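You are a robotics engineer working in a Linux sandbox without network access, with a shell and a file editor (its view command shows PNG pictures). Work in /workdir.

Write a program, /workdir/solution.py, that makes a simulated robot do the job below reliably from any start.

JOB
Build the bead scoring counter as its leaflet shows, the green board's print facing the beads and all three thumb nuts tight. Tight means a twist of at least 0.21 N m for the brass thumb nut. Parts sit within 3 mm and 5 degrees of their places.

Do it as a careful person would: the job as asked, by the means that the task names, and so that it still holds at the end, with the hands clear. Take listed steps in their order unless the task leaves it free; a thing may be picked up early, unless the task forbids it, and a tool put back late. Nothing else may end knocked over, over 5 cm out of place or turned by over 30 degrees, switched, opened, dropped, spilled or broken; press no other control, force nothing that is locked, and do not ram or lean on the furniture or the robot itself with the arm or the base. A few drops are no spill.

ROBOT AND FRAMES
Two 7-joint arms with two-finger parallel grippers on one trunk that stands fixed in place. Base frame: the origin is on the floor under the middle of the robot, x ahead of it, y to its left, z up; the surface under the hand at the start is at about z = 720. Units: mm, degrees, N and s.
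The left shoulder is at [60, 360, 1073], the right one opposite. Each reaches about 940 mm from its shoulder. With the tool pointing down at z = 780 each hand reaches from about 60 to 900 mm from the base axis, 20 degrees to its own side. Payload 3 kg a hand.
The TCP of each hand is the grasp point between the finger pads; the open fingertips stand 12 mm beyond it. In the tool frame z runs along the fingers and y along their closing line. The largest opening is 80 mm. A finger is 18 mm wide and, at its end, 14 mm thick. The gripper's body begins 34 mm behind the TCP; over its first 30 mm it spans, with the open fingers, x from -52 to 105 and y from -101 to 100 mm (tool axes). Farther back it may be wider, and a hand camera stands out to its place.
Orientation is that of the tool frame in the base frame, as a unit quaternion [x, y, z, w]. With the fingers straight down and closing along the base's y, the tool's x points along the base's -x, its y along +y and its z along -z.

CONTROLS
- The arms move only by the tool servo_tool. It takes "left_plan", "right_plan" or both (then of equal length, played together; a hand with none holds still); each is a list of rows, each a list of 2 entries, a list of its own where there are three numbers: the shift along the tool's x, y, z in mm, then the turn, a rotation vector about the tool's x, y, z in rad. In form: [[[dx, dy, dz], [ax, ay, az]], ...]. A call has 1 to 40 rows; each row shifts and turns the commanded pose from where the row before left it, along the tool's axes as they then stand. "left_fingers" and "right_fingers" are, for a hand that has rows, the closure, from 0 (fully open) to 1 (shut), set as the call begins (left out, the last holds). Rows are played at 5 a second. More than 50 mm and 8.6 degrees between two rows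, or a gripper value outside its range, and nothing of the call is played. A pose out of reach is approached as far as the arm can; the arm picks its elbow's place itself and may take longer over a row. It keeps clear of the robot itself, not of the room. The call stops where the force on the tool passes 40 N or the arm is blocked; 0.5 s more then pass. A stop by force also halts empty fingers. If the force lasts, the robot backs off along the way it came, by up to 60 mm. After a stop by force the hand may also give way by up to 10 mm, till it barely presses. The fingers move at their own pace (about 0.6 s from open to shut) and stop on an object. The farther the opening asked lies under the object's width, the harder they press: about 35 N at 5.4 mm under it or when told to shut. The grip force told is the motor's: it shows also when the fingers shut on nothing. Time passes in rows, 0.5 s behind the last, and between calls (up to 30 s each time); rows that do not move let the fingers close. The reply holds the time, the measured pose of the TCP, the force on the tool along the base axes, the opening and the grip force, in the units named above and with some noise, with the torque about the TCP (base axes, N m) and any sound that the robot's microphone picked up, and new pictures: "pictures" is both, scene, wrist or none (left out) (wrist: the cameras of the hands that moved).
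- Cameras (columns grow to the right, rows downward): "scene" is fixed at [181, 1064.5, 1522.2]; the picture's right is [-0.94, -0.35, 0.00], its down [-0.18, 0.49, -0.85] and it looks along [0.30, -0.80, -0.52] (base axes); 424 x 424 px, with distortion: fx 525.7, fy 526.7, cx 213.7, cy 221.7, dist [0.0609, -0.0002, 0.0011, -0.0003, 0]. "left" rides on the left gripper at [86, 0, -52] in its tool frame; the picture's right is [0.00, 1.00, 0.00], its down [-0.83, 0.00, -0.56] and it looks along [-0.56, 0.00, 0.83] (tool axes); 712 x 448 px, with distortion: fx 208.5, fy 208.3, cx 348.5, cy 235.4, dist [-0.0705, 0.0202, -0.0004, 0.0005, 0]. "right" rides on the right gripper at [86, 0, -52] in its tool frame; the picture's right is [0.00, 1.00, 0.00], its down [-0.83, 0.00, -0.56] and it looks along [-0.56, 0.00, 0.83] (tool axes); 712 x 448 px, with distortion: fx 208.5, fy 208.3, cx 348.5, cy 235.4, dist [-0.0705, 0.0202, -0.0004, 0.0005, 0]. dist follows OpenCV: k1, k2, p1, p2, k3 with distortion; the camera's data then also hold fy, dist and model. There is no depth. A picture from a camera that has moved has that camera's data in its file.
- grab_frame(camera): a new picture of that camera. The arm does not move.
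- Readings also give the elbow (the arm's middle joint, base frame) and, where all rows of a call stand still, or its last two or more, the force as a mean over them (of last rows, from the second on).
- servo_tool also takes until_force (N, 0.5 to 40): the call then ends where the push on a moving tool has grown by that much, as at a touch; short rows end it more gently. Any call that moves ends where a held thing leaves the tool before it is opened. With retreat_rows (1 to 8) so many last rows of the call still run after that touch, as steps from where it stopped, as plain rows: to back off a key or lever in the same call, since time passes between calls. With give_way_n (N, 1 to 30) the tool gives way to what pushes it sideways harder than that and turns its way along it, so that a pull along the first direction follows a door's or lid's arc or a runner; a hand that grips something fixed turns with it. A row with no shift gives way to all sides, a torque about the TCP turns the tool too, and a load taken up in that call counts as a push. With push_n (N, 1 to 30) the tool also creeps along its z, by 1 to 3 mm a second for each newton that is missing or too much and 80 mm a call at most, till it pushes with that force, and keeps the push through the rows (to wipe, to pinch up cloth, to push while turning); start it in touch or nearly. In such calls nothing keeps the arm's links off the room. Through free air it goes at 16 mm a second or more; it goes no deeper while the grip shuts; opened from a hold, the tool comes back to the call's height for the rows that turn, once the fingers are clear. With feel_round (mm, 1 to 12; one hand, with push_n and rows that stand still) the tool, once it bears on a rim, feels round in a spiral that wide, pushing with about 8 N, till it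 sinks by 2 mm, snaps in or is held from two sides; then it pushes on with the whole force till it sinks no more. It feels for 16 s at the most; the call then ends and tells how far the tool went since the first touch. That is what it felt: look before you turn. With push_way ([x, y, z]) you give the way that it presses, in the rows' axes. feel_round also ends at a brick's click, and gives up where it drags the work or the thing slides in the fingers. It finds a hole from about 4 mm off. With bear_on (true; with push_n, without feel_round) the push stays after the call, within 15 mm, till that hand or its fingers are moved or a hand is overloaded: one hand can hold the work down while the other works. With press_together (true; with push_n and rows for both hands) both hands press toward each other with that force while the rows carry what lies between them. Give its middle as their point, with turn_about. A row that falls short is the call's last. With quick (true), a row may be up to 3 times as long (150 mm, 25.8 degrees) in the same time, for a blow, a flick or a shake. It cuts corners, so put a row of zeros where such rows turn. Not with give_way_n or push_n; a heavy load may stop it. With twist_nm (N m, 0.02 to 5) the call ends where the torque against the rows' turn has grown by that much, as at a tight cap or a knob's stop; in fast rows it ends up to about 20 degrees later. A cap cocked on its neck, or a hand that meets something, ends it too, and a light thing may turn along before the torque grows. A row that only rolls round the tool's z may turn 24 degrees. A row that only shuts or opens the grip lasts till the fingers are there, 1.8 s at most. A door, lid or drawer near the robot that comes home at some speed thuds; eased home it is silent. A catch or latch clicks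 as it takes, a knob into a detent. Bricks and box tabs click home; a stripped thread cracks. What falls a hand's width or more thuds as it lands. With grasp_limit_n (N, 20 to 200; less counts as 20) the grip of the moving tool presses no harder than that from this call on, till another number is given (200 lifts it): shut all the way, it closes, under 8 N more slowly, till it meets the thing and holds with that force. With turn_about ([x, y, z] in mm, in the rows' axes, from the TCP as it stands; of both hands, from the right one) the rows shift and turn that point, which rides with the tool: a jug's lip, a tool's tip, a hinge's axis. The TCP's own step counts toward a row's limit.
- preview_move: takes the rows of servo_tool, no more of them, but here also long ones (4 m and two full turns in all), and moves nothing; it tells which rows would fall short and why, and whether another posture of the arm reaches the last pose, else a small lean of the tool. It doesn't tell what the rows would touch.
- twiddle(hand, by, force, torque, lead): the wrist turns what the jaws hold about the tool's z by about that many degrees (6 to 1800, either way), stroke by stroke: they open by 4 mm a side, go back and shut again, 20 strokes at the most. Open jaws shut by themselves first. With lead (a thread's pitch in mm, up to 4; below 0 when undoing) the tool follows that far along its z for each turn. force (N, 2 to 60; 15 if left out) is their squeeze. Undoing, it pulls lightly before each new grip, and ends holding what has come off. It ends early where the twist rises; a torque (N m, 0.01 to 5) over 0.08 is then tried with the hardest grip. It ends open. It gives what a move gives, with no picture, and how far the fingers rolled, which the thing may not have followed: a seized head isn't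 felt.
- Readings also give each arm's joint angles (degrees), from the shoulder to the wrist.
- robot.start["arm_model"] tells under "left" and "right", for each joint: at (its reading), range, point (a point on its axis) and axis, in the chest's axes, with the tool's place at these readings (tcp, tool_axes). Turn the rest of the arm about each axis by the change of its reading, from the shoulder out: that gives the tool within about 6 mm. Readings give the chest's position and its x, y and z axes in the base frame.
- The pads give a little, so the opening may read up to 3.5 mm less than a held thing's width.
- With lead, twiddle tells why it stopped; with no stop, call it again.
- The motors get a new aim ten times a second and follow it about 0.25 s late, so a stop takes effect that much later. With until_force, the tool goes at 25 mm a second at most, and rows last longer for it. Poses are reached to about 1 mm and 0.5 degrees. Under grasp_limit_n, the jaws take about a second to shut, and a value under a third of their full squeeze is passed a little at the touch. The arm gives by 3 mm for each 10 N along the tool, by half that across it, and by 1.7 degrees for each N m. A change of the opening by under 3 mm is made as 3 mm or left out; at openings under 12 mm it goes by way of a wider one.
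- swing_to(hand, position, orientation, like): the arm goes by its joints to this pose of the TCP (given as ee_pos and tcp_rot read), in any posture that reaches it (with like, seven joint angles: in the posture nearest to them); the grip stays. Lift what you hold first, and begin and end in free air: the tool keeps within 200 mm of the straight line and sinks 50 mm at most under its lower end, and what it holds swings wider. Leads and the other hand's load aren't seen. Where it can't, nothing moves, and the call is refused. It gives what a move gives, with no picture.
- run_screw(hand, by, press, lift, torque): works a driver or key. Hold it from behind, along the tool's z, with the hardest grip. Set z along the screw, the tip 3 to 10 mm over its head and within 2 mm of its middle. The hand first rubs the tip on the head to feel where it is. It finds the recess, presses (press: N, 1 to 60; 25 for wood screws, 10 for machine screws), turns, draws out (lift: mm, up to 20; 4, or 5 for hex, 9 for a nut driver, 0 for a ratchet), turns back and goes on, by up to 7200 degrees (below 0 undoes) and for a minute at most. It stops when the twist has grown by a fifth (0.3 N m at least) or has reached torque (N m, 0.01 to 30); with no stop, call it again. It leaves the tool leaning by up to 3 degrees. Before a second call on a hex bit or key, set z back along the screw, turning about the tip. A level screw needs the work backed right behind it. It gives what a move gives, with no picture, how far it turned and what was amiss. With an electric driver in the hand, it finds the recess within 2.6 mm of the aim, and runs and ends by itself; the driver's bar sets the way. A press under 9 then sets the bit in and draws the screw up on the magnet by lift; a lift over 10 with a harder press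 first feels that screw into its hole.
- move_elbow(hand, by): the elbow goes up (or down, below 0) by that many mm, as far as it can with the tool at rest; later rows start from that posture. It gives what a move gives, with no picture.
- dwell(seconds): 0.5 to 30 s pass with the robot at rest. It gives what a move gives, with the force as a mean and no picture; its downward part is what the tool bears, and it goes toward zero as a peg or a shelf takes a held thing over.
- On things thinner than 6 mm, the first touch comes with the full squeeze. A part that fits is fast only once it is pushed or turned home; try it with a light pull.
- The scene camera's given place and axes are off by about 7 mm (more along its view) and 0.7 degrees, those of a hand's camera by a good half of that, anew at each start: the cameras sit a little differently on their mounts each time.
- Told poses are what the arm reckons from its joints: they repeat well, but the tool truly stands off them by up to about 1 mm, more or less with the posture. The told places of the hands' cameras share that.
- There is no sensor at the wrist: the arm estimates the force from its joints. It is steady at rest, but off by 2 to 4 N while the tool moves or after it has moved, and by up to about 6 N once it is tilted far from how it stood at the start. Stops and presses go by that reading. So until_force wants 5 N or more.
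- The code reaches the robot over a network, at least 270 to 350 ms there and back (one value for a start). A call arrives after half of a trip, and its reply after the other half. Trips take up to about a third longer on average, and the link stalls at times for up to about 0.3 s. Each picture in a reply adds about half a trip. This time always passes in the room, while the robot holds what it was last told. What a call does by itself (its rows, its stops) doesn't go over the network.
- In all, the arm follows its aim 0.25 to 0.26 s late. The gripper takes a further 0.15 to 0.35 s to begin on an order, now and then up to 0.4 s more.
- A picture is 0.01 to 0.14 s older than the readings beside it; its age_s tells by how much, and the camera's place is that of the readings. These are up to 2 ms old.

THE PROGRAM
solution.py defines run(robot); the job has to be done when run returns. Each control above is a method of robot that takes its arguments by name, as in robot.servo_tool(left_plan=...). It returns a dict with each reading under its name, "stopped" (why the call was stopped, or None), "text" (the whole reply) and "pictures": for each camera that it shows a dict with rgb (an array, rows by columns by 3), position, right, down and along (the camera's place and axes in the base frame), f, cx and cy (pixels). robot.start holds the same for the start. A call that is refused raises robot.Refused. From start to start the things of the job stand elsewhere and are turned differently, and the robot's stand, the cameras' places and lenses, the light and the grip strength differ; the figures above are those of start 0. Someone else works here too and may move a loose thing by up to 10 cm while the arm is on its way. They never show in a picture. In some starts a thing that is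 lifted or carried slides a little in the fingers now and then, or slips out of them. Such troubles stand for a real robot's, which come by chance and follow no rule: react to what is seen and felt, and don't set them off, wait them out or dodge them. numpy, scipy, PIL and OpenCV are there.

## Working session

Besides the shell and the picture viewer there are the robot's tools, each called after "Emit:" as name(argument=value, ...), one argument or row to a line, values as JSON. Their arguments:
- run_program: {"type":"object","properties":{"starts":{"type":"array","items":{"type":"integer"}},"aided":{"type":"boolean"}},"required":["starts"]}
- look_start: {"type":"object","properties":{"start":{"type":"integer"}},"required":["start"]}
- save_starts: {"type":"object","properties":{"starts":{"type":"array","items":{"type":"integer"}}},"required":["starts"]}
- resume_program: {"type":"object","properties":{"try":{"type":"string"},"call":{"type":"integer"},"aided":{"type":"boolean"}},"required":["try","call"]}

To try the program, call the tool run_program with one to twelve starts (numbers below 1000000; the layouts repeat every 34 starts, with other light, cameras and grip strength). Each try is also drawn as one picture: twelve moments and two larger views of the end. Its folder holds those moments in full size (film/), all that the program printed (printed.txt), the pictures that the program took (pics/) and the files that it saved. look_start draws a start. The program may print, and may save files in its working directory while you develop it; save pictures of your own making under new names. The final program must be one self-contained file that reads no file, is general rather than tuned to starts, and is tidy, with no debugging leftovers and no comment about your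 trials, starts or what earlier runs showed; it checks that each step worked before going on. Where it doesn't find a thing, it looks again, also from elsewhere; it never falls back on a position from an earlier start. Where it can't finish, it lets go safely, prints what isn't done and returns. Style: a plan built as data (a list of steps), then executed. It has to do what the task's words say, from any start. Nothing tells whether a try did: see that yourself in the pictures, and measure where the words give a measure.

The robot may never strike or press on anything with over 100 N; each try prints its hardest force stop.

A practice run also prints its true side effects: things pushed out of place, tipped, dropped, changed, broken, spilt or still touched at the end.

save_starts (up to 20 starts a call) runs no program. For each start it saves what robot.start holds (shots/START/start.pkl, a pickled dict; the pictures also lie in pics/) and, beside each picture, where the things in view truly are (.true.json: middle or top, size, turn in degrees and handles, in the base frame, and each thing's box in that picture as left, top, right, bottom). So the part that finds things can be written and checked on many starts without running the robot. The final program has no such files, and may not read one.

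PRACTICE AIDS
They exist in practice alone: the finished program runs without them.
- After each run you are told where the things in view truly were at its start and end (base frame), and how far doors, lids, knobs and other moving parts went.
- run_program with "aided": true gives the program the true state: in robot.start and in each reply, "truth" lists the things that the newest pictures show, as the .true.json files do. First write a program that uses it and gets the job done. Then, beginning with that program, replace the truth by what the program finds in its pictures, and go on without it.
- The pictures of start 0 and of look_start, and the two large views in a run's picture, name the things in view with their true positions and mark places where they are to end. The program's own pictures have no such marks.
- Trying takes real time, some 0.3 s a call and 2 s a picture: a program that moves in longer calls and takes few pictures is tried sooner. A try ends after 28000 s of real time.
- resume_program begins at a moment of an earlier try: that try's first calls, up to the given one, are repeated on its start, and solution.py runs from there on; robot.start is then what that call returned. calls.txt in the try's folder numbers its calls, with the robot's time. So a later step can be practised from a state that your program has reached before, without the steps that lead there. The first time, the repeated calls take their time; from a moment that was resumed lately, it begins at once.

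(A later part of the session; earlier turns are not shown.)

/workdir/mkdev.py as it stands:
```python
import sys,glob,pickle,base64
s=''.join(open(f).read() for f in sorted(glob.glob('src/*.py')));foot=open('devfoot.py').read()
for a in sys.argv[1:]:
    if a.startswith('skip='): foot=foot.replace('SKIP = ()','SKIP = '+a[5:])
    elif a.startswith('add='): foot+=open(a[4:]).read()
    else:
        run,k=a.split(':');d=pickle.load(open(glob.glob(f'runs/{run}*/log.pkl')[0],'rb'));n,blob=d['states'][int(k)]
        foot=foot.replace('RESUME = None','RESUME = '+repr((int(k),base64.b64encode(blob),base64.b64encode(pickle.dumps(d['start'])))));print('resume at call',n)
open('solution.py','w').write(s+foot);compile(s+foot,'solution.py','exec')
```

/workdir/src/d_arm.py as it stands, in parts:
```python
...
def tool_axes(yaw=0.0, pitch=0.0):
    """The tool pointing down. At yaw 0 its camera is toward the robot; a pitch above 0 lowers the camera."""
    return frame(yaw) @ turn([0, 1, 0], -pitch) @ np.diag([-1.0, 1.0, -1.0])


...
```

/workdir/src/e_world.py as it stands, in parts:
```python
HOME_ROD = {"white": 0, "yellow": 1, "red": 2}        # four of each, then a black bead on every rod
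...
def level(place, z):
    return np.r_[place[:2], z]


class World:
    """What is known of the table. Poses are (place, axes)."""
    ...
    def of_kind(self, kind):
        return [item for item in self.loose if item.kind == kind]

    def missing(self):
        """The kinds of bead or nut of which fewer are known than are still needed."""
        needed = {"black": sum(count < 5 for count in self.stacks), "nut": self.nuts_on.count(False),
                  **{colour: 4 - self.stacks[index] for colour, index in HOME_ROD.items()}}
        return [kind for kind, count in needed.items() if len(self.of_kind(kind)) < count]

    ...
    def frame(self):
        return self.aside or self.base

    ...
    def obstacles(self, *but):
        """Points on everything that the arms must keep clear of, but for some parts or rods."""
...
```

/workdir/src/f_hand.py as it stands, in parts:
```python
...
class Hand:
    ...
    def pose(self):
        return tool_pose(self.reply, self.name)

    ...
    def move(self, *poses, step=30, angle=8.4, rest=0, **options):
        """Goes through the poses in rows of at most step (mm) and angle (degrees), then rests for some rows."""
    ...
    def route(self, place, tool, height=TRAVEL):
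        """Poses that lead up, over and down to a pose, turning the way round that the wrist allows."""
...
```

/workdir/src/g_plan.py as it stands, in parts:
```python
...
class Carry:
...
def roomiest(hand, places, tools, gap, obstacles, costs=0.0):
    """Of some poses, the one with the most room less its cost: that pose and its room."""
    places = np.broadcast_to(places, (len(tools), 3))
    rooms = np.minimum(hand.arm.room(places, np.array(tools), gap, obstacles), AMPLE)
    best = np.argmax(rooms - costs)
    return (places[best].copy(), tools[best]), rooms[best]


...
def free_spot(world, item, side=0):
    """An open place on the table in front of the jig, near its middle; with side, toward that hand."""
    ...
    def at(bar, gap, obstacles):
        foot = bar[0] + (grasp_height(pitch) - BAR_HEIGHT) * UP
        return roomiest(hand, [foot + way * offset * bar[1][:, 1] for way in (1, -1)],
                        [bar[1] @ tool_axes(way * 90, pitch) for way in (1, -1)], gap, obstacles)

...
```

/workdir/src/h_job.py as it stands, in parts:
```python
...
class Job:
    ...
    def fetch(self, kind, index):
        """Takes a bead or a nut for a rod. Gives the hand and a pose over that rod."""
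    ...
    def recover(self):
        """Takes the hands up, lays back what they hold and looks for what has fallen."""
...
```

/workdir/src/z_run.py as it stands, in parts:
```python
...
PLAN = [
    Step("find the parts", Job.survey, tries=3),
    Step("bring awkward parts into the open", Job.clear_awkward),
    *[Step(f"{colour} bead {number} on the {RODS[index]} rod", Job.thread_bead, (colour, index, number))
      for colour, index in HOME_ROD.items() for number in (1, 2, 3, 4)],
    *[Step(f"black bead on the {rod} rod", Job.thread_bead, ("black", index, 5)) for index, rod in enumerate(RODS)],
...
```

Emit:
run_program(
  starts=[0,7,9,13,16,22,24,28],
)

```text
start 0: the program ran to its end; ended at 418 s after 107 calls; force stops 0; side effects: none; picture: runs/028_start0/film.png
truly, at the start (base frame, mm): white score bead middle [602.0, 223.0, 730.0], turned 18.0 degrees; white score bead middle [438.0, 64.0, 730.0], turned -150.0 degrees; white score bead middle [780.0, 88.0, 730.0], turned -118.0 degrees; white score bead middle [750.0, 1.0, 730.0], turned -81.0 degrees; black score bead middle [548.0, 147.0, 730.0], turned -44.0 degrees; yellow score bead middle [571.0, -113.0, 730.0], turned 28.0 degrees; yellow score bead middle [722.0, -75.0, 730.0], turned -163.0 degrees; yellow score bead middle [485.0, 161.0, 730.0], turned -172.0 degrees; yellow score bead middle [668.0, 239.0, 730.0], turned 15.0 degrees; black score bead middle [539.0, -8.0, 730.0], turned 22.0 degrees; red score bead middle [858.0, 298.0, 730.0], turned -164.0 degrees; red score bead middle [777.0, 193.0, 730.0], turned -141.0 degrees; red score bead middle [448.0, -163.0, 730.0], turned -84.0 degrees; red score bead middle [668.0, 162.0, 730.0], turned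 43.0 degrees; black score bead middle [785.0, 317.0, 730.0], turned 65.0 degrees; green back board middle [773.0, -231.0, 803.0], turned -89.0 degrees
truly, at the end (base frame, mm): white score bead middle [649.0, 74.0, 750.0], turned 18.0 degrees; white score bead middle [438.0, 64.0, 730.0], turned -150.0 degrees; white score bead middle [780.0, 88.0, 730.0], turned -118.0 degrees; white score bead middle [461.0, -19.0, 730.0], turned 118.0 degrees; black score bead middle [548.0, 147.0, 730.0], turned -44.0 degrees; yellow score bead middle [571.0, -113.0, 730.0], turned 28.0 degrees; yellow score bead middle [722.0, -75.0, 730.0], turned -163.0 degrees; yellow score bead middle [485.0, 161.0, 730.0], turned -172.0 degrees; yellow score bead middle [668.0, 239.0, 730.0], turned 15.0 degrees; black score bead middle [539.0, -8.0, 730.0], turned 22.0 degrees; red score bead middle [858.0, 298.0, 730.0], turned -164.0 degrees; red score bead middle [777.0, 193.0, 730.0], turned -141.0 degrees; red score bead middle [448.0, -163.0, 730.0], turned -84.0 degrees; red score bead middle [668.0, 162.0, 730.0], turned 43.0 degrees; black score bead middle [785.0, 317.0, 730.0], turned 65.0 degrees; green back board middle [773.0, -231.0, 803.0], turned -89.0 degrees
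release at frame call 9
released 68 [650.2  10.7 907.4]
bring awkward parts into the open: forced slip
The counter is built.
calls 107 t 417.3 heard []

start 7: the program ran to its end; ended at 352 s after 97 calls; force stops 0; side effects: none; picture: runs/028_start7/film.png
truly, at the start (base frame, mm): white score bead middle [505.0, 0.0, 730.0], turned -124.0 degrees; white score bead middle [615.0, -5.0, 730.0], turned 96.0 degrees; white score bead middle [490.0, 226.0, 730.0], turned 165.0 degrees; white score bead middle [722.0, 169.0, 730.0], turned 114.0 degrees; black score bead middle [761.0, 306.0, 730.0], turned -173.0 degrees; yellow score bead middle [849.0, -51.0, 730.0], turned -104.0 degrees; yellow score bead middle [543.0, -263.0, 730.0], turned 16.0 degrees; yellow score bead middle [553.0, 195.0, 730.0], turned 64.0 degrees; yellow score bead middle [781.0, 118.0, 730.0], turned 81.0 degrees; black score bead middle [577.0, 104.0, 730.0], turned 138.0 degrees; red score bead middle [416.0, 175.0, 730.0], turned 3.0 degrees; red score bead middle [598.0, 286.0, 730.0], turned -122.0 degrees; red score bead middle [606.0, -166.0, 730.0], turned -172.0 degrees; red score bead middle [833.0, 248.0, 730.0], turned -58.0 degrees; black score bead middle [712.0, 228.0, 730.0], turned 5.0 degrees; green back board middle [864.0, -215.0, 803.0], turned -75.0 degrees
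truly, at the end (base frame, mm): white score bead middle [700.0, 74.0, 750.0], turned -124.0 degrees; white score bead middle [615.0, -5.0, 730.0], turned 96.0 degrees; white score bead middle [490.0, 226.0, 730.0], turned 165.0 degrees; white score bead middle [722.0, 169.0, 730.0], turned 114.0 degrees; black score bead middle [761.0, 306.0, 730.0], turned -173.0 degrees; yellow score bead middle [400.0, -20.0, 730.0], turned -114.0 degrees; yellow score bead middle [543.0, -263.0, 730.0], turned 16.0 degrees; yellow score bead middle [553.0, 195.0, 730.0], turned 64.0 degrees; yellow score bead middle [781.0, 118.0, 730.0], turned 81.0 degrees; black score bead middle [577.0, 104.0, 730.0], turned 138.0 degrees; red score bead middle [416.0, 175.0, 730.0], turned 3.0 degrees; red score bead middle [598.0, 286.0, 730.0], turned -122.0 degrees; red score bead middle [606.0, -166.0, 730.0], turned -172.0 degrees; red score bead middle [833.0, 248.0, 730.0], turned -58.0 degrees; black score bead middle [712.0, 228.0, 730.0], turned 5.0 degrees; green back board middle [864.0, -215.0, 803.0], turned -75.0 degrees
release at frame call 13
released 59 [705.5  15.3 897.2]
bring awkward parts into the open: forced slip
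The counter is built.
calls 97 t 351.9 heard []

start 9: the program ran to its end; ended at 375 s after 104 calls; force stops 0; side effects: none; picture: runs/028_start9/film.png
truly, at the start (base frame, mm): white score bead middle [841.0, -101.0, 730.0], turned 1.0 degrees; white score bead middle [575.0, -115.0, 730.0], turned 134.0 degrees; white score bead middle [686.0, 206.0, 730.0], turned 152.0 degrees; white score bead middle [419.0, 18.0, 730.0], turned 19.0 degrees; black score bead middle [635.0, 64.0, 730.0], turned -179.0 degrees; yellow score bead middle [569.0, 133.0, 730.0], turned -13.0 degrees; yellow score bead middle [468.0, -365.0, 730.0], turned -41.0 degrees; yellow score bead middle [506.0, -55.0, 730.0], turned 177.0 degrees; yellow score bead middle [799.0, 45.0, 730.0], turned -32.0 degrees; black score bead middle [716.0, 75.0, 730.0], turned -9.0 degrees; red score bead middle [518.0, 29.0, 730.0], turned 178.0 degrees; red score bead middle [618.0, 194.0, 730.0], turned -62.0 degrees; red score bead middle [769.0, -187.0, 730.0], turned -144.0 degrees; red score bead middle [471.0, 184.0, 730.0], turned 21.0 degrees; black score bead middle [578.0, -198.0, 730.0], turned -84.0 degrees; green back board middle [786.0, -333.0, 803.0], turned -93.0 degrees
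truly, at the end (base frame, mm): white score bead middle [816.0, -156.0, 730.0], turned 0.0 degrees; white score bead middle [649.0, -26.0, 750.0], turned 80.0 degrees; white score bead middle [686.0, 206.0, 730.0], turned 152.0 degrees; white score bead middle [419.0, 18.0, 730.0], turned 19.0 degrees; black score bead middle [635.0, 64.0, 730.0], turned -179.0 degrees; yellow score bead middle [569.0, 133.0, 730.0], turned -13.0 degrees; yellow score bead middle [468.0, -365.0, 730.0], turned -41.0 degrees; yellow score bead middle [506.0, -55.0, 730.0], turned 177.0 degrees; yellow score bead middle [799.0, 45.0, 730.0], turned -32.0 degrees; black score bead middle [716.0, 75.0, 730.0], turned -9.0 degrees; red score bead middle [518.0, 29.0, 730.0], turned 178.0 degrees; red score bead middle [618.0, 194.0, 730.0], turned -62.0 degrees; red score bead middle [769.0, -187.0, 730.0], turned -144.0 degrees; red score bead middle [471.0, 184.0, 730.0], turned 21.0 degrees; black score bead middle [578.0, -198.0, 730.0], turned -84.0 degrees; green back board middle [786.0, -333.0, 803.0], turned -93.0 degrees
release at frame call 13
bring awkward parts into the open: it is not there
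released 65 [654.6 -84.1 895.9]
bring awkward parts into the open: forced slip
The counter is built.
calls 104 t 375.1 heard []

start 13: the program ran to its end; ended at 305 s after 87 calls; force stops 0; side effects: none; picture: runs/028_start13/film.png
truly, at the start (base frame, mm): white score bead middle [905.0, 257.0, 730.0], turned -152.0 degrees; white score bead middle [750.0, 236.0, 730.0], turned -170.0 degrees; white score bead middle [520.0, 187.0, 730.0], turned 19.0 degrees; white score bead middle [704.0, 166.0, 730.0], turned -44.0 degrees; black score bead middle [706.0, 98.0, 730.0], turned -138.0 degrees; yellow score bead middle [441.0, -302.0, 730.0], turned 18.0 degrees; yellow score bead middle [561.0, -243.0, 730.0], turned -96.0 degrees; yellow score bead middle [554.0, 280.0, 730.0], turned -139.0 degrees; yellow score bead middle [736.0, 335.0, 730.0], turned -88.0 degrees; black score bead middle [408.0, 263.0, 730.0], turned -164.0 degrees; red score bead middle [640.0, 220.0, 730.0], turned -166.0 degrees; red score bead middle [523.0, -5.0, 730.0], turned 85.0 degrees; red score bead middle [377.0, -238.0, 730.0], turned 162.0 degrees; red score bead middle [770.0, -20.0, 730.0], turned 173.0 degrees; black score bead middle [445.0, 66.0, 730.0], turned -67.0 degrees; green back board middle [750.0, -179.0, 803.0], turned -77.0 degrees
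truly, at the end (base frame, mm): white score bead middle [905.0, 257.0, 730.0], turned -152.0 degrees; white score bead middle [750.0, 236.0, 730.0], turned -170.0 degrees; white score bead middle [600.0, 75.0, 750.0], turned 19.0 degrees; white score bead middle [704.0, 166.0, 730.0], turned -44.0 degrees; black score bead middle [706.0, 98.0, 730.0], turned -138.0 degrees; yellow score bead middle [441.0, -302.0, 730.0], turned 18.0 degrees; yellow score bead middle [561.0, -243.0, 730.0], turned -96.0 degrees; yellow score bead middle [554.0, 280.0, 730.0], turned -139.0 degrees; yellow score bead middle [736.0, 335.0, 730.0], turned -88.0 degrees; black score bead middle [408.0, 263.0, 730.0], turned -164.0 degrees; red score bead middle [640.0, 220.0, 730.0], turned -166.0 degrees; red score bead middle [523.0, -5.0, 730.0], turned 85.0 degrees; red score bead middle [377.0, -238.0, 730.0], turned 162.0 degrees; red score bead middle [480.0, -140.0, 730.0], turned 172.0 degrees; black score bead middle [445.0, 66.0, 730.0], turned -67.0 degrees; green back board middle [750.0, -179.0, 803.0], turned -77.0 degrees
release at frame call 11
released 48 [608.8  13.  898.2]
bring awkward parts into the open: forced slip
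The counter is built.
calls 87 t 304.7 heard []

start 16: the program ran to its end; ended at 370 s after 104 calls; force stops 0; side effects: none; picture: runs/028_start16/film.png
truly, at the start (base frame, mm): white score bead middle [782.0, -109.0, 730.0], turned -81.0 degrees; white score bead middle [472.0, 209.0, 730.0], turned -77.0 degrees; white score bead middle [861.0, 43.0, 730.0], turned -176.0 degrees; white score bead middle [779.0, 72.0, 730.0], turned -36.0 degrees; black score bead middle [530.0, -8.0, 730.0], turned 150.0 degrees; yellow score bead middle [541.0, -297.0, 730.0], turned -12.0 degrees; yellow score bead middle [513.0, -175.0, 730.0], turned 147.0 degrees; yellow score bead middle [863.0, -42.0, 730.0], turned 28.0 degrees; yellow score bead middle [580.0, -74.0, 730.0], turned -64.0 degrees; black score bead middle [715.0, 110.0, 730.0], turned 71.0 degrees; red score bead middle [683.0, 186.0, 730.0], turned 56.0 degrees; red score bead middle [615.0, 263.0, 730.0], turned 107.0 degrees; red score bead middle [634.0, -193.0, 730.0], turned 173.0 degrees; red score bead middle [599.0, 51.0, 730.0], turned -3.0 degrees; black score bead middle [611.0, 162.0, 730.0], turned -5.0 degrees; green back board middle [846.0, -251.0, 803.0], turned -103.0 degrees
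truly, at the end (base frame, mm): white score bead middle [700.0, 25.0, 750.0], turned -80.0 degrees; white score bead middle [472.0, 209.0, 730.0], turned -77.0 degrees; white score bead middle [861.0, 43.0, 730.0], turned -176.0 degrees; white score bead middle [779.0, 72.0, 730.0], turned -36.0 degrees; black score bead middle [530.0, -8.0, 730.0], turned 150.0 degrees; yellow score bead middle [541.0, -297.0, 730.0], turned -12.0 degrees; yellow score bead middle [513.0, -175.0, 730.0], turned 147.0 degrees; yellow score bead middle [400.0, -59.0, 730.0], turned 149.0 degrees; yellow score bead middle [580.0, -74.0, 730.0], turned -64.0 degrees; black score bead middle [715.0, 110.0, 730.0], turned 71.0 degrees; red score bead middle [683.0, 186.0, 730.0], turned 56.0 degrees; red score bead middle [615.0, 263.0, 730.0], turned 107.0 degrees; red score bead middle [634.0, -193.0, 730.0], turned 173.0 degrees; red score bead middle [599.0, 51.0, 730.0], turned -3.0 degrees; black score bead middle [611.0, 162.0, 730.0], turned -5.0 degrees; green back board middle [846.0, -251.0, 803.0], turned -103.0 degrees
release at frame call 2
released 23 [699.4 -38.6 918.9]
bring awkward parts into the open: forced slip
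The counter is built.
calls 104 t 370.0 heard []

start 22: the program ran to its end; ended at 403 s after 108 calls; force stops 0; side effects: none; picture: runs/028_start22/film.png
truly, at the start (base frame, mm): white score bead middle [785.0, 243.0, 730.0], turned -84.0 degrees; white score bead middle [514.0, 304.0, 730.0], turned 26.0 degrees; white score bead middle [777.0, 321.0, 730.0], turned -51.0 degrees; white score bead middle [828.0, 31.0, 730.0], turned -180.0 degrees; black score bead middle [709.0, 204.0, 730.0], turned -84.0 degrees; yellow score bead middle [557.0, -141.0, 730.0], turned -123.0 degrees; yellow score bead middle [544.0, -237.0, 730.0], turned 24.0 degrees; yellow score bead middle [600.0, 315.0, 730.0], turned -71.0 degrees; yellow score bead middle [550.0, 188.0, 730.0], turned -174.0 degrees; black score bead middle [825.0, 85.0, 730.0], turned 101.0 degrees; red score bead middle [695.0, 286.0, 730.0], turned -46.0 degrees; red score bead middle [444.0, 216.0, 730.0], turned -64.0 degrees; red score bead middle [640.0, 184.0, 730.0], turned 161.0 degrees; red score bead middle [717.0, 113.0, 730.0], turned -163.0 degrees; black score bead middle [544.0, -19.0, 730.0], turned 141.0 degrees; green back board middle [809.0, -196.0, 803.0], turned -80.0 degrees
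truly, at the end (base frame, mm): white score bead middle [785.0, 243.0, 730.0], turned -84.0 degrees; white score bead middle [650.0, 73.0, 750.0], turned 26.0 degrees; white score bead middle [777.0, 321.0, 730.0], turned -51.0 degrees; white score bead middle [543.0, 61.0, 730.0], turned 99.0 degrees; black score bead middle [709.0, 204.0, 730.0], turned -84.0 degrees; yellow score bead middle [557.0, -141.0, 730.0], turned -123.0 degrees; yellow score bead middle [544.0, -237.0, 730.0], turned 24.0 degrees; yellow score bead middle [600.0, 315.0, 730.0], turned -71.0 degrees; yellow score bead middle [550.0, 188.0, 730.0], turned -174.0 degrees; black score bead middle [825.0, 85.0, 730.0], turned 101.0 degrees; red score bead middle [695.0, 286.0, 730.0], turned -46.0 degrees; red score bead middle [444.0, 216.0, 730.0], turned -64.0 degrees; red score bead middle [640.0, 184.0, 730.0], turned 161.0 degrees; red score bead middle [717.0, 113.0, 730.0], turned -163.0 degrees; black score bead middle [544.0, -19.0, 730.0], turned 141.0 degrees; green back board middle [809.0, -196.0, 803.0], turned -80.0 degrees
release at frame call 3
released 25 [534.7  17.  917.8]
bring awkward parts into the open: forced slip
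The counter is built.
calls 108 t 402.6 heard []

start 24: the program ran to its end; ended at 386 s after 120 calls; force stops 0; side effects: none; picture: runs/028_start24/film.png
truly, at the start (base frame, mm): white score bead middle [666.0, 292.0, 730.0], turned 3.0 degrees; white score bead middle [727.0, 250.0, 730.0], turned 179.0 degrees; white score bead middle [452.0, 82.0, 730.0], turned 5.0 degrees; white score bead middle [766.0, -27.0, 730.0], turned 15.0 degrees; black score bead middle [506.0, -114.0, 730.0], turned -54.0 degrees; yellow score bead middle [728.0, -113.0, 730.0], turned -147.0 degrees; yellow score bead middle [482.0, -362.0, 730.0], turned -126.0 degrees; yellow score bead middle [739.0, 56.0, 730.0], turned 48.0 degrees; yellow score bead middle [899.0, 213.0, 730.0], turned -59.0 degrees; black score bead middle [610.0, 152.0, 730.0], turned 133.0 degrees; red score bead middle [814.0, 140.0, 730.0], turned -112.0 degrees; red score bead middle [544.0, 183.0, 730.0], turned -126.0 degrees; red score bead middle [519.0, -261.0, 730.0], turned 178.0 degrees; red score bead middle [821.0, -101.0, 730.0], turned -4.0 degrees; black score bead middle [499.0, -44.0, 730.0], turned -74.0 degrees; green back board middle [826.0, -281.0, 803.0], turned -85.0 degrees
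truly, at the end (base frame, mm): white score bead middle [666.0, 292.0, 730.0], turned 3.0 degrees; white score bead middle [727.0, 250.0, 730.0], turned 179.0 degrees; white score bead middle [649.0, 25.0, 750.0], turned -25.0 degrees; white score bead middle [766.0, -27.0, 730.0], turned 15.0 degrees; black score bead middle [506.0, -114.0, 730.0], turned -54.0 degrees; yellow score bead middle [728.0, -113.0, 730.0], turned -147.0 degrees; yellow score bead middle [482.0, -362.0, 730.0], turned -126.0 degrees; yellow score bead middle [739.0, 56.0, 730.0], turned 48.0 degrees; yellow score bead middle [899.0, 213.0, 730.0], turned -59.0 degrees; black score bead middle [610.0, 152.0, 730.0], turned 133.0 degrees; red score bead middle [814.0, 140.0, 730.0], turned -112.0 degrees; red score bead middle [544.0, 183.0, 730.0], turned -126.0 degrees; red score bead middle [519.0, -261.0, 730.0], turned 178.0 degrees; red score bead middle [540.0, 80.0, 730.0], turned 46.0 degrees; black score bead middle [499.0, -44.0, 730.0], turned -74.0 degrees; green back board middle [826.0, -281.0, 803.0], turned -85.0 degrees
release at frame call 3
released 24 [ 513.6 -109.8  917.7]
bring awkward parts into the open: forced slip
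The counter is built.
calls 120 t 386.1 heard []

start 28: the program ran to its end; ended at 332 s after 101 calls; force stops 0; side effects: none; picture: runs/028_start28/film.png
truly, at the start (base frame, mm): white score bead middle [361.0, 147.0, 730.0], turned -34.0 degrees; white score bead middle [530.0, 133.0, 730.0], turned 53.0 degrees; white score bead middle [706.0, 160.0, 730.0], turned -25.0 degrees; white score bead middle [414.0, 241.0, 730.0], turned 85.0 degrees; black score bead middle [515.0, -65.0, 730.0], turned 147.0 degrees; yellow score bead middle [758.0, -74.0, 730.0], turned 9.0 degrees; yellow score bead middle [402.0, -366.0, 730.0], turned 87.0 degrees; yellow score bead middle [463.0, 147.0, 730.0], turned 95.0 degrees; yellow score bead middle [648.0, 99.0, 730.0], turned 20.0 degrees; black score bead middle [511.0, -146.0, 730.0], turned 142.0 degrees; red score bead middle [770.0, 5.0, 730.0], turned 179.0 degrees; red score bead middle [720.0, 61.0, 730.0], turned 102.0 degrees; red score bead middle [499.0, 49.0, 730.0], turned 21.0 degrees; red score bead middle [709.0, -1.0, 730.0], turned 106.0 degrees; black score bead middle [622.0, 238.0, 730.0], turned -16.0 degrees; green back board middle [748.0, -229.0, 803.0], turned -84.0 degrees
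truly, at the end (base frame, mm): white score bead middle [599.0, 23.0, 750.0], turned -37.0 degrees; white score bead middle [530.0, 133.0, 730.0], turned 53.0 degrees; white score bead middle [706.0, 160.0, 730.0], turned -25.0 degrees; white score bead middle [414.0, 241.0, 730.0], turned 85.0 degrees; black score bead middle [515.0, -65.0, 730.0], turned 147.0 degrees; yellow score bead middle [758.0, -74.0, 730.0], turned 9.0 degrees; yellow score bead middle [402.0, -366.0, 730.0], turned 87.0 degrees; yellow score bead middle [463.0, 147.0, 730.0], turned 95.0 degrees; yellow score bead middle [648.0, 99.0, 730.0], turned 20.0 degrees; black score bead middle [511.0, -146.0, 730.0], turned 142.0 degrees; red score bead middle [440.0, -201.0, 730.0], turned -152.0 degrees; red score bead middle [720.0, 61.0, 730.0], turned 102.0 degrees; red score bead middle [499.0, 49.0, 730.0], turned 21.0 degrees; red score bead middle [709.0, -1.0, 730.0], turned 106.0 degrees; black score bead middle [622.0, 238.0, 730.0], turned -16.0 degrees; green back board middle [748.0, -229.0, 803.0], turned -84.0 degrees
release at frame call 3
released 24 [485.4 -12.6 919.3]
bring awkward parts into the open: forced slip
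The counter is built.
calls 101 t 331.7 heard []
```

```bash
cd /workdir && cp -r src src_028 && cat > add5.py <<'E'

def _exp(job):
    w=job.world; rng=np.random.default_rng(int(abs(w.bar[0][1])*1000)); real=World.missing
    for k in range(8):
        kind='nut' if k%2==0 and w.of_kind('nut') else ['white','yellow','red','black'][rng.integers(4)]
        need=len(w.of_kind(kind)); World.missing=lambda s:[kind] if len(s.of_kind(kind))<need else []
        index=HOME_ROD.get(kind,int(rng.integers(3)))
        for _ in range(4):
            try:
                if _: job.recover()
                hand,hover=job.fetch(kind,index); break
            except Trouble as t: print('   ',job.robot.n,kind,t)
        else: continue
        before=list(w.loose); mode=int(rng.integers(4)); tool=tool_axes(rng.uniform(-40,40))
        try:
            if mode==0:
                o=min(w.loose,key=lambda i:np.linalg.norm(i.place[:2]-[480,100*hand.arm.side])+rng.uniform(0,100)); at=level(o.place+frame(rng.uniform(0,360))[:,0]*rng.uniform(5,25),790)
            elif mode==1: at=level(w.base[0]+[-rng.uniform(42,54),rng.uniform(-100,100),0],950); tool=tool_axes()
            else: at=level(free_spot(w,None),800); tool=tool_axes(180+rng.uniform(-1,1)*20-hand.arm.side*60,-rng.uniform(75,88)); tool=tool_axes(90*hand.arm.side,-rng.uniform(84,89))
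            if roomiest(hand,at,[tool],50,w.obstacles())[1]<8: at=level(at,950)
            hand.move(*hand.route(at,tool),step=30); hand.load=None; hand.move(rest=2,opening=50)
        except Trouble as t: print('   exp',t)
        n=job.robot.n; at=hand.pose[0]
        for _ in range(3):
            try:
                job.recover()
                if not w.missing(): break
            except Trouble as t: print('   rec',job.robot.n,t)
        res=[e['n'] for e in job.robot.log[n:] if 'rescue' in e['stack'] and 'grip' in e['stack']]
        print(n,kind,'mode',mode,at.round(),'rescues',res,'->',[(i.kind,i.place[:2].round().tolist()) for i in w.loose if i not in before],'LOST' if w.missing() else '')
    World.missing=lambda s:[]
PLAN[2].action=_exp;PLAN[2].arguments=();PLAN[2].tries=1
E
python mkdev.py "skip=(1,)+tuple(range(3,24))" add=add5.py
```

```text
(no output)
```

Emit:
run_program(
  starts=[2,5,10,12,31,32],
)

```text
start 2: the program ran to its end; ended at 1782 s after 492 calls; force stops 0; side effects: sc white on the floor; sc nut on the floor; picture: runs/029_start2/film.png
truly, at the start (base frame, mm): white score bead middle [631.0, 133.0, 730.0], turned -102.0 degrees; white score bead middle [522.0, 158.0, 730.0], turned 115.0 degrees; white score bead middle [745.0, -106.0, 730.0], turned 150.0 degrees; white score bead middle [773.0, 85.0, 730.0], turned -83.0 degrees; black score bead middle [419.0, 19.0, 730.0], turned -61.0 degrees; yellow score bead middle [681.0, -82.0, 730.0], turned -157.0 degrees; yellow score bead middle [358.0, -237.0, 730.0], turned 126.0 degrees; yellow score bead middle [365.0, 211.0, 730.0], turned 85.0 degrees; yellow score bead middle [674.0, 70.0, 730.0], turned 2.0 degrees; black score bead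 middle [461.0, -160.0, 730.0], turned -124.0 degrees; red score bead middle [512.0, 17.0, 730.0], turned 160.0 degrees; red score bead middle [752.0, 182.0, 730.0], turned -133.0 degrees; red score bead middle [483.0, -224.0, 730.0], turned 141.0 degrees; red score bead middle [745.0, 24.0, 730.0], turned 21.0 degrees; black score bead middle [377.0, 94.0, 730.0], turned -129.0 degrees; green back board middle [759.0, -280.0, 803.0], turned -94.0 degrees
truly, at the end (base frame, mm): white score bead middle [540.0, -254.0, 730.0], turned 59.0 degrees; white score bead middle [745.0, -106.0, 730.0], turned 150.0 degrees; white score bead middle [773.0, 85.0, 730.0], turned -83.0 degrees; black score bead middle [240.0, 26.0, 730.0], turned -47.0 degrees; yellow score bead middle [681.0, -82.0, 730.0], turned -157.0 degrees; yellow score bead middle [358.0, -237.0, 730.0], turned 126.0 degrees; yellow score bead middle [365.0, 211.0, 730.0], turned 85.0 degrees; yellow score bead middle [674.0, 70.0, 730.0], turned 2.0 degrees; black score bead middle [462.0, -159.0, 730.0], turned -124.0 degrees; red score bead middle [453.0, 60.0, 730.0], turned -86.0 degrees; red score bead middle [752.0, 182.0, 730.0], turned -133.0 degrees; red score bead middle [483.0, -224.0, 730.0], turned 141.0 degrees; red score bead middle [745.0, 24.0, 730.0], turned 21.0 degrees; black score bead middle [377.0, 94.0, 730.0], turned -129.0 degrees; green back board middle [759.0, -280.0, 803.0], turned -94.0 degrees; wooden end bar middle [671.0, -273.0, 727.0], turned -84.0 degrees
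23 nut mode 1 [550. -30. 950.] rescues [] -> [] LOST
133 black mode 1 [556. -10. 950.] rescues [] -> [('red', [453.0, 60.0]), ('black', [241.0, 23.0])] 
163 nut mode 2 [460. -20. 800.] rescues [] -> [('nut', [457.0, 6.0])] 
196 white mode 3 [460. -80. 799.] rescues [] -> [] LOST
307 nut mode 0 [ 449. -171.  789.] rescues [344] -> [('nut', [460.0, -81.0])] 
355 white mode 2 [400. -40. 799.] rescues [] -> [('white', [358.0, -54.0])] 
    396 nut the nut lay upside down
    421 nut the nut lay upside down
436 nut mode 3 [460. -20. 801.] rescues [] -> [('nut', [461.0, -2.0])] 
467 white mode 0 [ 497. -230.  789.] rescues [] -> [('white', [540.0, -255.0])] 
The counter is built.
calls 492 t 1782.1 heard [(23, 'thud'), (24, 'thud, thud'), (133, 'thud'), (197, 'thud, thud')]

start 5: the program ran to its end; ended at 1287 s after 373 calls; force stops 0; side effects: none; picture: runs/029_start5/film.png
truly, at the start (base frame, mm): white score bead middle [743.0, -80.0, 730.0], turned 146.0 degrees; white score bead middle [455.0, 233.0, 730.0], turned 174.0 degrees; white score bead middle [776.0, 131.0, 730.0], turned 19.0 degrees; white score bead middle [679.0, 72.0, 730.0], turned 96.0 degrees; black score bead middle [471.0, 29.0, 730.0], turned -114.0 degrees; yellow score bead middle [506.0, -155.0, 730.0], turned 1.0 degrees; yellow score bead middle [459.0, -233.0, 730.0], turned 45.0 degrees; yellow score bead middle [680.0, 156.0, 730.0], turned 15.0 degrees; yellow score bead middle [679.0, 9.0, 730.0], turned 52.0 degrees; black score bead middle [406.0, -21.0, 730.0], turned 37.0 degrees; red score bead middle [796.0, 226.0, 730.0], turned 14.0 degrees; red score bead middle [590.0, 97.0, 730.0], turned -50.0 degrees; red score bead middle [421.0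, -336.0, 730.0], turned 70.0 degrees; red score bead middle [785.0, -215.0, 730.0], turned 125.0 degrees; black score bead middle [572.0, 228.0, 730.0], turned 119.0 degrees; green back board middle [707.0, -327.0, 803.0], turned -91.0 degrees
truly, at the end (base frame, mm): 
23 nut mode 3 [401.  59. 800.] rescues [] -> [('nut', [402.0, 35.0])] 
54 yellow mode 3 [ 440. -100.  799.] rescues [] -> [('yellow', [471.0, -76.0])] 
86 nut mode 3 [441. 100. 799.] rescues [121, 146] -> [('nut', [445.0, 102.0])] 
158 black mode 0 [453. -69. 788.] rescues [] -> [('black', [363.0, -42.0])] 
    200 nut the nut lay upside down
    225 nut the nut lay upside down
241 nut mode 0 [478. 118. 790.] rescues [] -> [('nut', [474.0, 163.0])] 
272 white mode 3 [400.  60. 800.] rescues [306] -> [('white', [398.0, 54.0])] 
317 nut mode 0 [476. 152. 790.] rescues [] -> [('nut', [484.0, 112.0])] 
347 red mode 1 [547. -72. 950.] rescues [] -> [('red', [244.0, -163.0])] 
The counter is built.
calls 373 t 1287.3 heard [(347, 'thud')]

start 10: the program ran to its end; ended at 1052 s after 301 calls; force stops 0; side effects: none; picture: runs/029_start10/film.png
truly, at the start (base frame, mm): white score bead middle [503.0, 97.0, 730.0], turned 117.0 degrees; white score bead middle [434.0, 140.0, 730.0], turned -122.0 degrees; white score bead middle [723.0, 226.0, 730.0], turned -82.0 degrees; white score bead middle [659.0, 190.0, 730.0], turned 16.0 degrees; black score bead middle [763.0, 128.0, 730.0], turned 131.0 degrees; yellow score bead middle [449.0, -113.0, 730.0], turned -51.0 degrees; yellow score bead middle [432.0, -274.0, 730.0], turned -49.0 degrees; yellow score bead middle [681.0, 37.0, 730.0], turned 10.0 degrees; yellow score bead middle [578.0, 230.0, 730.0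], turned -90.0 degrees; black score bead middle [350.0, 182.0, 730.0], turned -171.0 degrees; red score bead middle [744.0, 20.0, 730.0], turned -118.0 degrees; red score bead middle [645.0, 116.0, 730.0], turned 167.0 degrees; red score bead middle [684.0, -46.0, 730.0], turned -47.0 degrees; red score bead middle [822.0, 218.0, 730.0], turned -16.0 degrees; black score bead middle [506.0, -38.0, 730.0], turned 115.0 degrees; green back board middle [750.0, -274.0, 803.0], turned -100.0 degrees
truly, at the end (base frame, mm): white score bead middle [505.0, 96.0, 730.0], turned 117.0 degrees; white score bead middle [434.0, 140.0, 730.0], turned -122.0 degrees; white score bead middle [723.0, 226.0, 730.0], turned -82.0 degrees; white score bead middle [659.0, 190.0, 730.0], turned 16.0 degrees; black score bead middle [484.0, 239.0, 730.0], turned -134.0 degrees; yellow score bead middle [447.0, -111.0, 730.0], turned -52.0 degrees; yellow score bead middle [432.0, -274.0, 730.0], turned -49.0 degrees; yellow score bead middle [681.0, 37.0, 730.0], turned 10.0 degrees; yellow score bead middle [361.0, -7.0, 730.0], turned -49.0 degrees; black score bead middle [414.0, 63.0, 730.0], turned -32.0 degrees; red score bead middle [744.0, 20.0, 730.0], turned -118.0 degrees; red score bead middle [645.0, 116.0, 730.0], turned 167.0 degrees; red score bead middle [684.0, -46.0, 730.0], turned -47.0 degrees; red score bead middle [822.0, 218.0, 730.0], turned -16.0 degrees; black score bead middle [425.0, 29.0, 730.0], turned -65.0 degrees; green back board middle [750.0, -274.0, 803.0], turned -100.0 degrees
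23 nut mode 2 [459.  20. 800.] rescues [] -> [('nut', [458.0, 0.0])] 
53 black mode 3 [420.  60. 799.] rescues [87] -> [('black', [414.0, 62.0])] 
98 nut mode 0 [ 456. -120.  790.] rescues [] -> [('nut', [435.0, -153.0])] 
   exp it has slipped out of the fingers
128 black mode 2 [400. -41. 799.] rescues [] -> [('black', [427.0, 23.0])] 
159 nut mode 3 [400. -60. 800.] rescues [] -> [('nut', [400.0, -83.0])] 
190 black mode 2 [480. 200. 799.] rescues [] -> [('black', [484.0, 240.0])] 
    230 nut the nut lay upside down
246 nut mode 0 [493. 108. 789.] rescues [] -> [('nut', [469.0, 134.0])] 
276 yellow mode 1 [552. -11. 950.] rescues [] -> [('yellow', [361.0, -7.0])] 
The counter is built.
calls 301 t 1051.8 heard [(128, 'thud'), (276, 'thud')]

start 12: the program ran to its end; ended at 1630 s after 462 calls; force stops 0; side effects: none; picture: runs/029_start12/film.png
truly, at the start (base frame, mm): white score bead middle [521.0, -42.0, 730.0], turned 149.0 degrees; white score bead middle [386.0, 7.0, 730.0], turned -116.0 degrees; white score bead middle [600.0, 208.0, 730.0], turned 22.0 degrees; white score bead middle [756.0, 147.0, 730.0], turned -21.0 degrees; black score bead middle [700.0, -33.0, 730.0], turned 158.0 degrees; yellow score bead middle [511.0, 31.0, 730.0], turned 35.0 degrees; yellow score bead middle [535.0, -235.0, 730.0], turned -40.0 degrees; yellow score bead middle [532.0, 175.0, 730.0], turned -79.0 degrees; yellow score bead middle [677.0, 177.0, 730.0], turned 75.0 degrees; black score bead middle [504.0, 242.0, 730.0], turned -24.0 degrees; red score bead middle [367.0, 98.0, 730.0], turned -4.0 degrees; red score bead middle [594.0, 322.0, 730.0], turned -98.0 degrees; red score bead middle [682.0, 103.0, 730.0],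 turned -51.0 degrees; red score bead middle [431.0, 131.0, 730.0], turned 176.0 degrees; black score bead middle [762.0, -5.0, 730.0], turned -23.0 degrees; green back board middle [784.0, -140.0, 803.0], turned -87.0 degrees
truly, at the end (base frame, mm): 
25 nut mode 2 [440. -60. 800.] rescues [58, 83] -> [('nut', [460.0, -13.0])] 
   rec 129 the hand has met something
97 black mode 3 [439. -80. 800.] rescues [] -> [('black', [536.0, -69.0])] 
    170 nut the nut lay upside down
185 nut mode 1 [549. -24. 950.] rescues [219] -> [('white', [508.0, -37.0]), ('nut', [446.0, 64.0])] 
230 yellow mode 3 [ 480. -159.  799.] rescues [] -> [('yellow', [468.0, -130.0])] 
261 nut mode 1 [552. -10. 950.] rescues [] -> [('nut', [423.0, -26.0])] 
292 black mode 0 [459.  68. 789.] rescues [] -> [('black', [510.0, 117.0])] 
    333 nut the nut lay upside down
    358 nut the nut lay upside down
   rec 406 the hand has met something
373 nut mode 0 [508. -92. 789.] rescues [] -> [('nut', [504.0, -87.0])] 
436 white mode 2 [440.  21. 800.] rescues [] -> [('white', [503.0, 82.0])] 
The counter is built.
calls 462 t 1630.0 heard [(185, 'thud'), (261, 'thud, thud')]

start 31: the program ran to its end; ended at 1112 s after 315 calls; force stops 0; side effects: none; picture: runs/029_start31/film.png
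truly, at the start (base frame, mm): white score bead middle [550.0, -243.0, 730.0], turned -177.0 degrees; white score bead middle [647.0, 176.0, 730.0], turned -178.0 degrees; white score bead middle [678.0, 292.0, 730.0], turned -84.0 degrees; white score bead middle [476.0, 186.0, 730.0], turned 79.0 degrees; black score bead middle [697.0, -36.0, 730.0], turned -174.0 degrees; yellow score bead middle [406.0, -84.0, 730.0], turned -26.0 degrees; yellow score bead middle [436.0, -293.0, 730.0], turned -90.0 degrees; yellow score bead middle [291.0, 109.0, 730.0], turned -43.0 degrees; yellow score bead middle [524.0, 125.0, 730.0], turned -31.0 degrees; black score bead middle [761.0, 129.0, 730.0], turned 81.0 degrees; red score bead middle [505.0, 20.0, 730.0], turned 4.0 degrees; red score bead middle [475.0, 256.0, 730.0], turned 53.0 degrees; red score bead middle [490.0, -208.0, 730.0], turned 15.0 degrees; red score bead middle [770.0, -12.0, 730.0], turned 22.0 degrees; black score bead middle [489.0, -39.0, 730.0], turned -13.0 degrees; green back board middle [734.0, -261.0, 803.0], turned -91.0 degrees
truly, at the end (base frame, mm): white score bead middle [381.0, -162.0, 730.0], turned -6.0 degrees; white score bead middle [523.0, -1.0, 730.0], turned -141.0 degrees; white score bead middle [678.0, 292.0, 730.0], turned -84.0 degrees; white score bead middle [476.0, 186.0, 730.0], turned 79.0 degrees; black score bead middle [697.0, -36.0, 730.0], turned -174.0 degrees; yellow score bead middle [383.0, -67.0, 730.0], turned -8.0 degrees; yellow score bead middle [436.0, -293.0, 730.0], turned -90.0 degrees; yellow score bead middle [291.0, 110.0, 730.0], turned -41.0 degrees; yellow score bead middle [315.0, 81.0, 730.0], turned -67.0 degrees; black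 score bead middle [761.0, 129.0, 730.0], turned 81.0 degrees; red score bead middle [499.0, 25.0, 730.0], turned 9.0 degrees; red score bead middle [475.0, 256.0, 730.0], turned 53.0 degrees; red score bead middle [490.0, -208.0, 730.0], turned 15.0 degrees; red score bead middle [770.0, -12.0, 730.0], turned 22.0 degrees; black score bead middle [536.0, -128.0, 730.0], turned 172.0 degrees; green back board middle [734.0, -261.0, 803.0], turned -91.0 degrees
33 nut mode 1 [547. -67. 950.] rescues [] -> [('nut', [489.0, -79.0])] 
65 white mode 1 [547. -67. 950.] rescues [] -> [('white', [527.0, -6.0]), ('nut', [820.0, -303.0])] 
   rec 134 it has slipped out of the fingers
98 nut mode 0 [493. -87. 789.] rescues [133] -> [('nut', [450.0, -163.0])] 
165 white mode 1 [556. -31. 950.] rescues [] -> [('yellow', [383.0, -67.0]), ('white', [382.0, -162.0])] 
197 nut mode 0 [530. 135. 788.] rescues [] -> [('nut', [558.0, 176.0])] 
228 black mode 0 [499. -84. 790.] rescues [] -> [('black', [535.0, -128.0])] 
259 nut mode 3 [439. -20. 800.] rescues [] -> [('nut', [442.0, 4.0])] 
290 yellow mode 1 [551.  37. 950.] rescues [] -> [('yellow', [315.0, 80.0])] 
The counter is built.
calls 315 t 1111.5 heard [(33, 'thud'), (65, 'thud'), (134, 'thud'), (165, 'thud'), (290, 'thud')]

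start 32: the program ran to its end; ended at 1341 s after 383 calls; force stops 0; side effects: sc white on the floor; picture: runs/029_start32/film.png
truly, at the start (base frame, mm): white score bead middle [460.0, -230.0, 730.0], turned -38.0 degrees; white score bead middle [427.0, 63.0, 730.0], turned 57.0 degrees; white score bead middle [756.0, 104.0, 730.0], turned 99.0 degrees; white score bead middle [635.0, 16.0, 730.0], turned -147.0 degrees; black score bead middle [748.0, 12.0, 730.0], turned 115.0 degrees; yellow score bead middle [440.0, -354.0, 730.0], turned 24.0 degrees; yellow score bead middle [513.0, -304.0, 730.0], turned -74.0 degrees; yellow score bead middle [513.0, 46.0, 730.0], turned 48.0 degrees; yellow score bead middle [802.0, 167.0, 730.0], turned -30.0 degrees; black score bead middle [435.0, -165.0, 730.0], turned -117.0 degrees; red score bead middle [753.0, -149.0, 730.0], turned -36.0 degrees; red score bead middle [543.0, 156.0, 730.0], turned -39.0 degrees; red score bead middle [673.0, -138.0, 730.0], turned 150.0 degrees; red score bead middle [752.0, -59.0, 730.0], turned 92.0 degrees; black score bead middle [673.0, 150.0, 730.0], turned 71.0 degrees; green back board middle [755.0, -283.0, 803.0], turned -95.0 degrees
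truly, at the end (base frame, mm): 
23 nut mode 2 [480. -20. 950.] rescues [] -> [('nut', [495.0, 5.0])] 
53 white mode 1 [547. -78. 949.] rescues [] -> [] LOST
163 nut mode 3 [480. -19. 800.] rescues [] -> [('nut', [485.0, 13.0])] 
194 black mode 0 [ 460. -240.  790.] rescues [] -> [('black', [452.0, -307.0])] 
    235 nut the nut lay upside down
250 nut mode 1 [547. -62. 950.] rescues [284] -> [('nut', [483.0, -24.0])] 
295 red mode 1 [ 551. -210.  949.] rescues [] -> [('red', [231.0, -199.0])] 
326 nut mode 3 [480. -19. 950.] rescues [] -> [('nut', [494.0, -117.0])] 
357 white mode 2 [480. -21. 800.] rescues [] -> [('white', [460.0, -5.0])] 
The counter is built.
calls 383 t 1340.4 heard [(23, 'thud'), (53, 'thud, thud'), (54, 'thud, thud, thud, thud'), (250, 'thud'), (295, 'thud'), (326, 'thud')]
```

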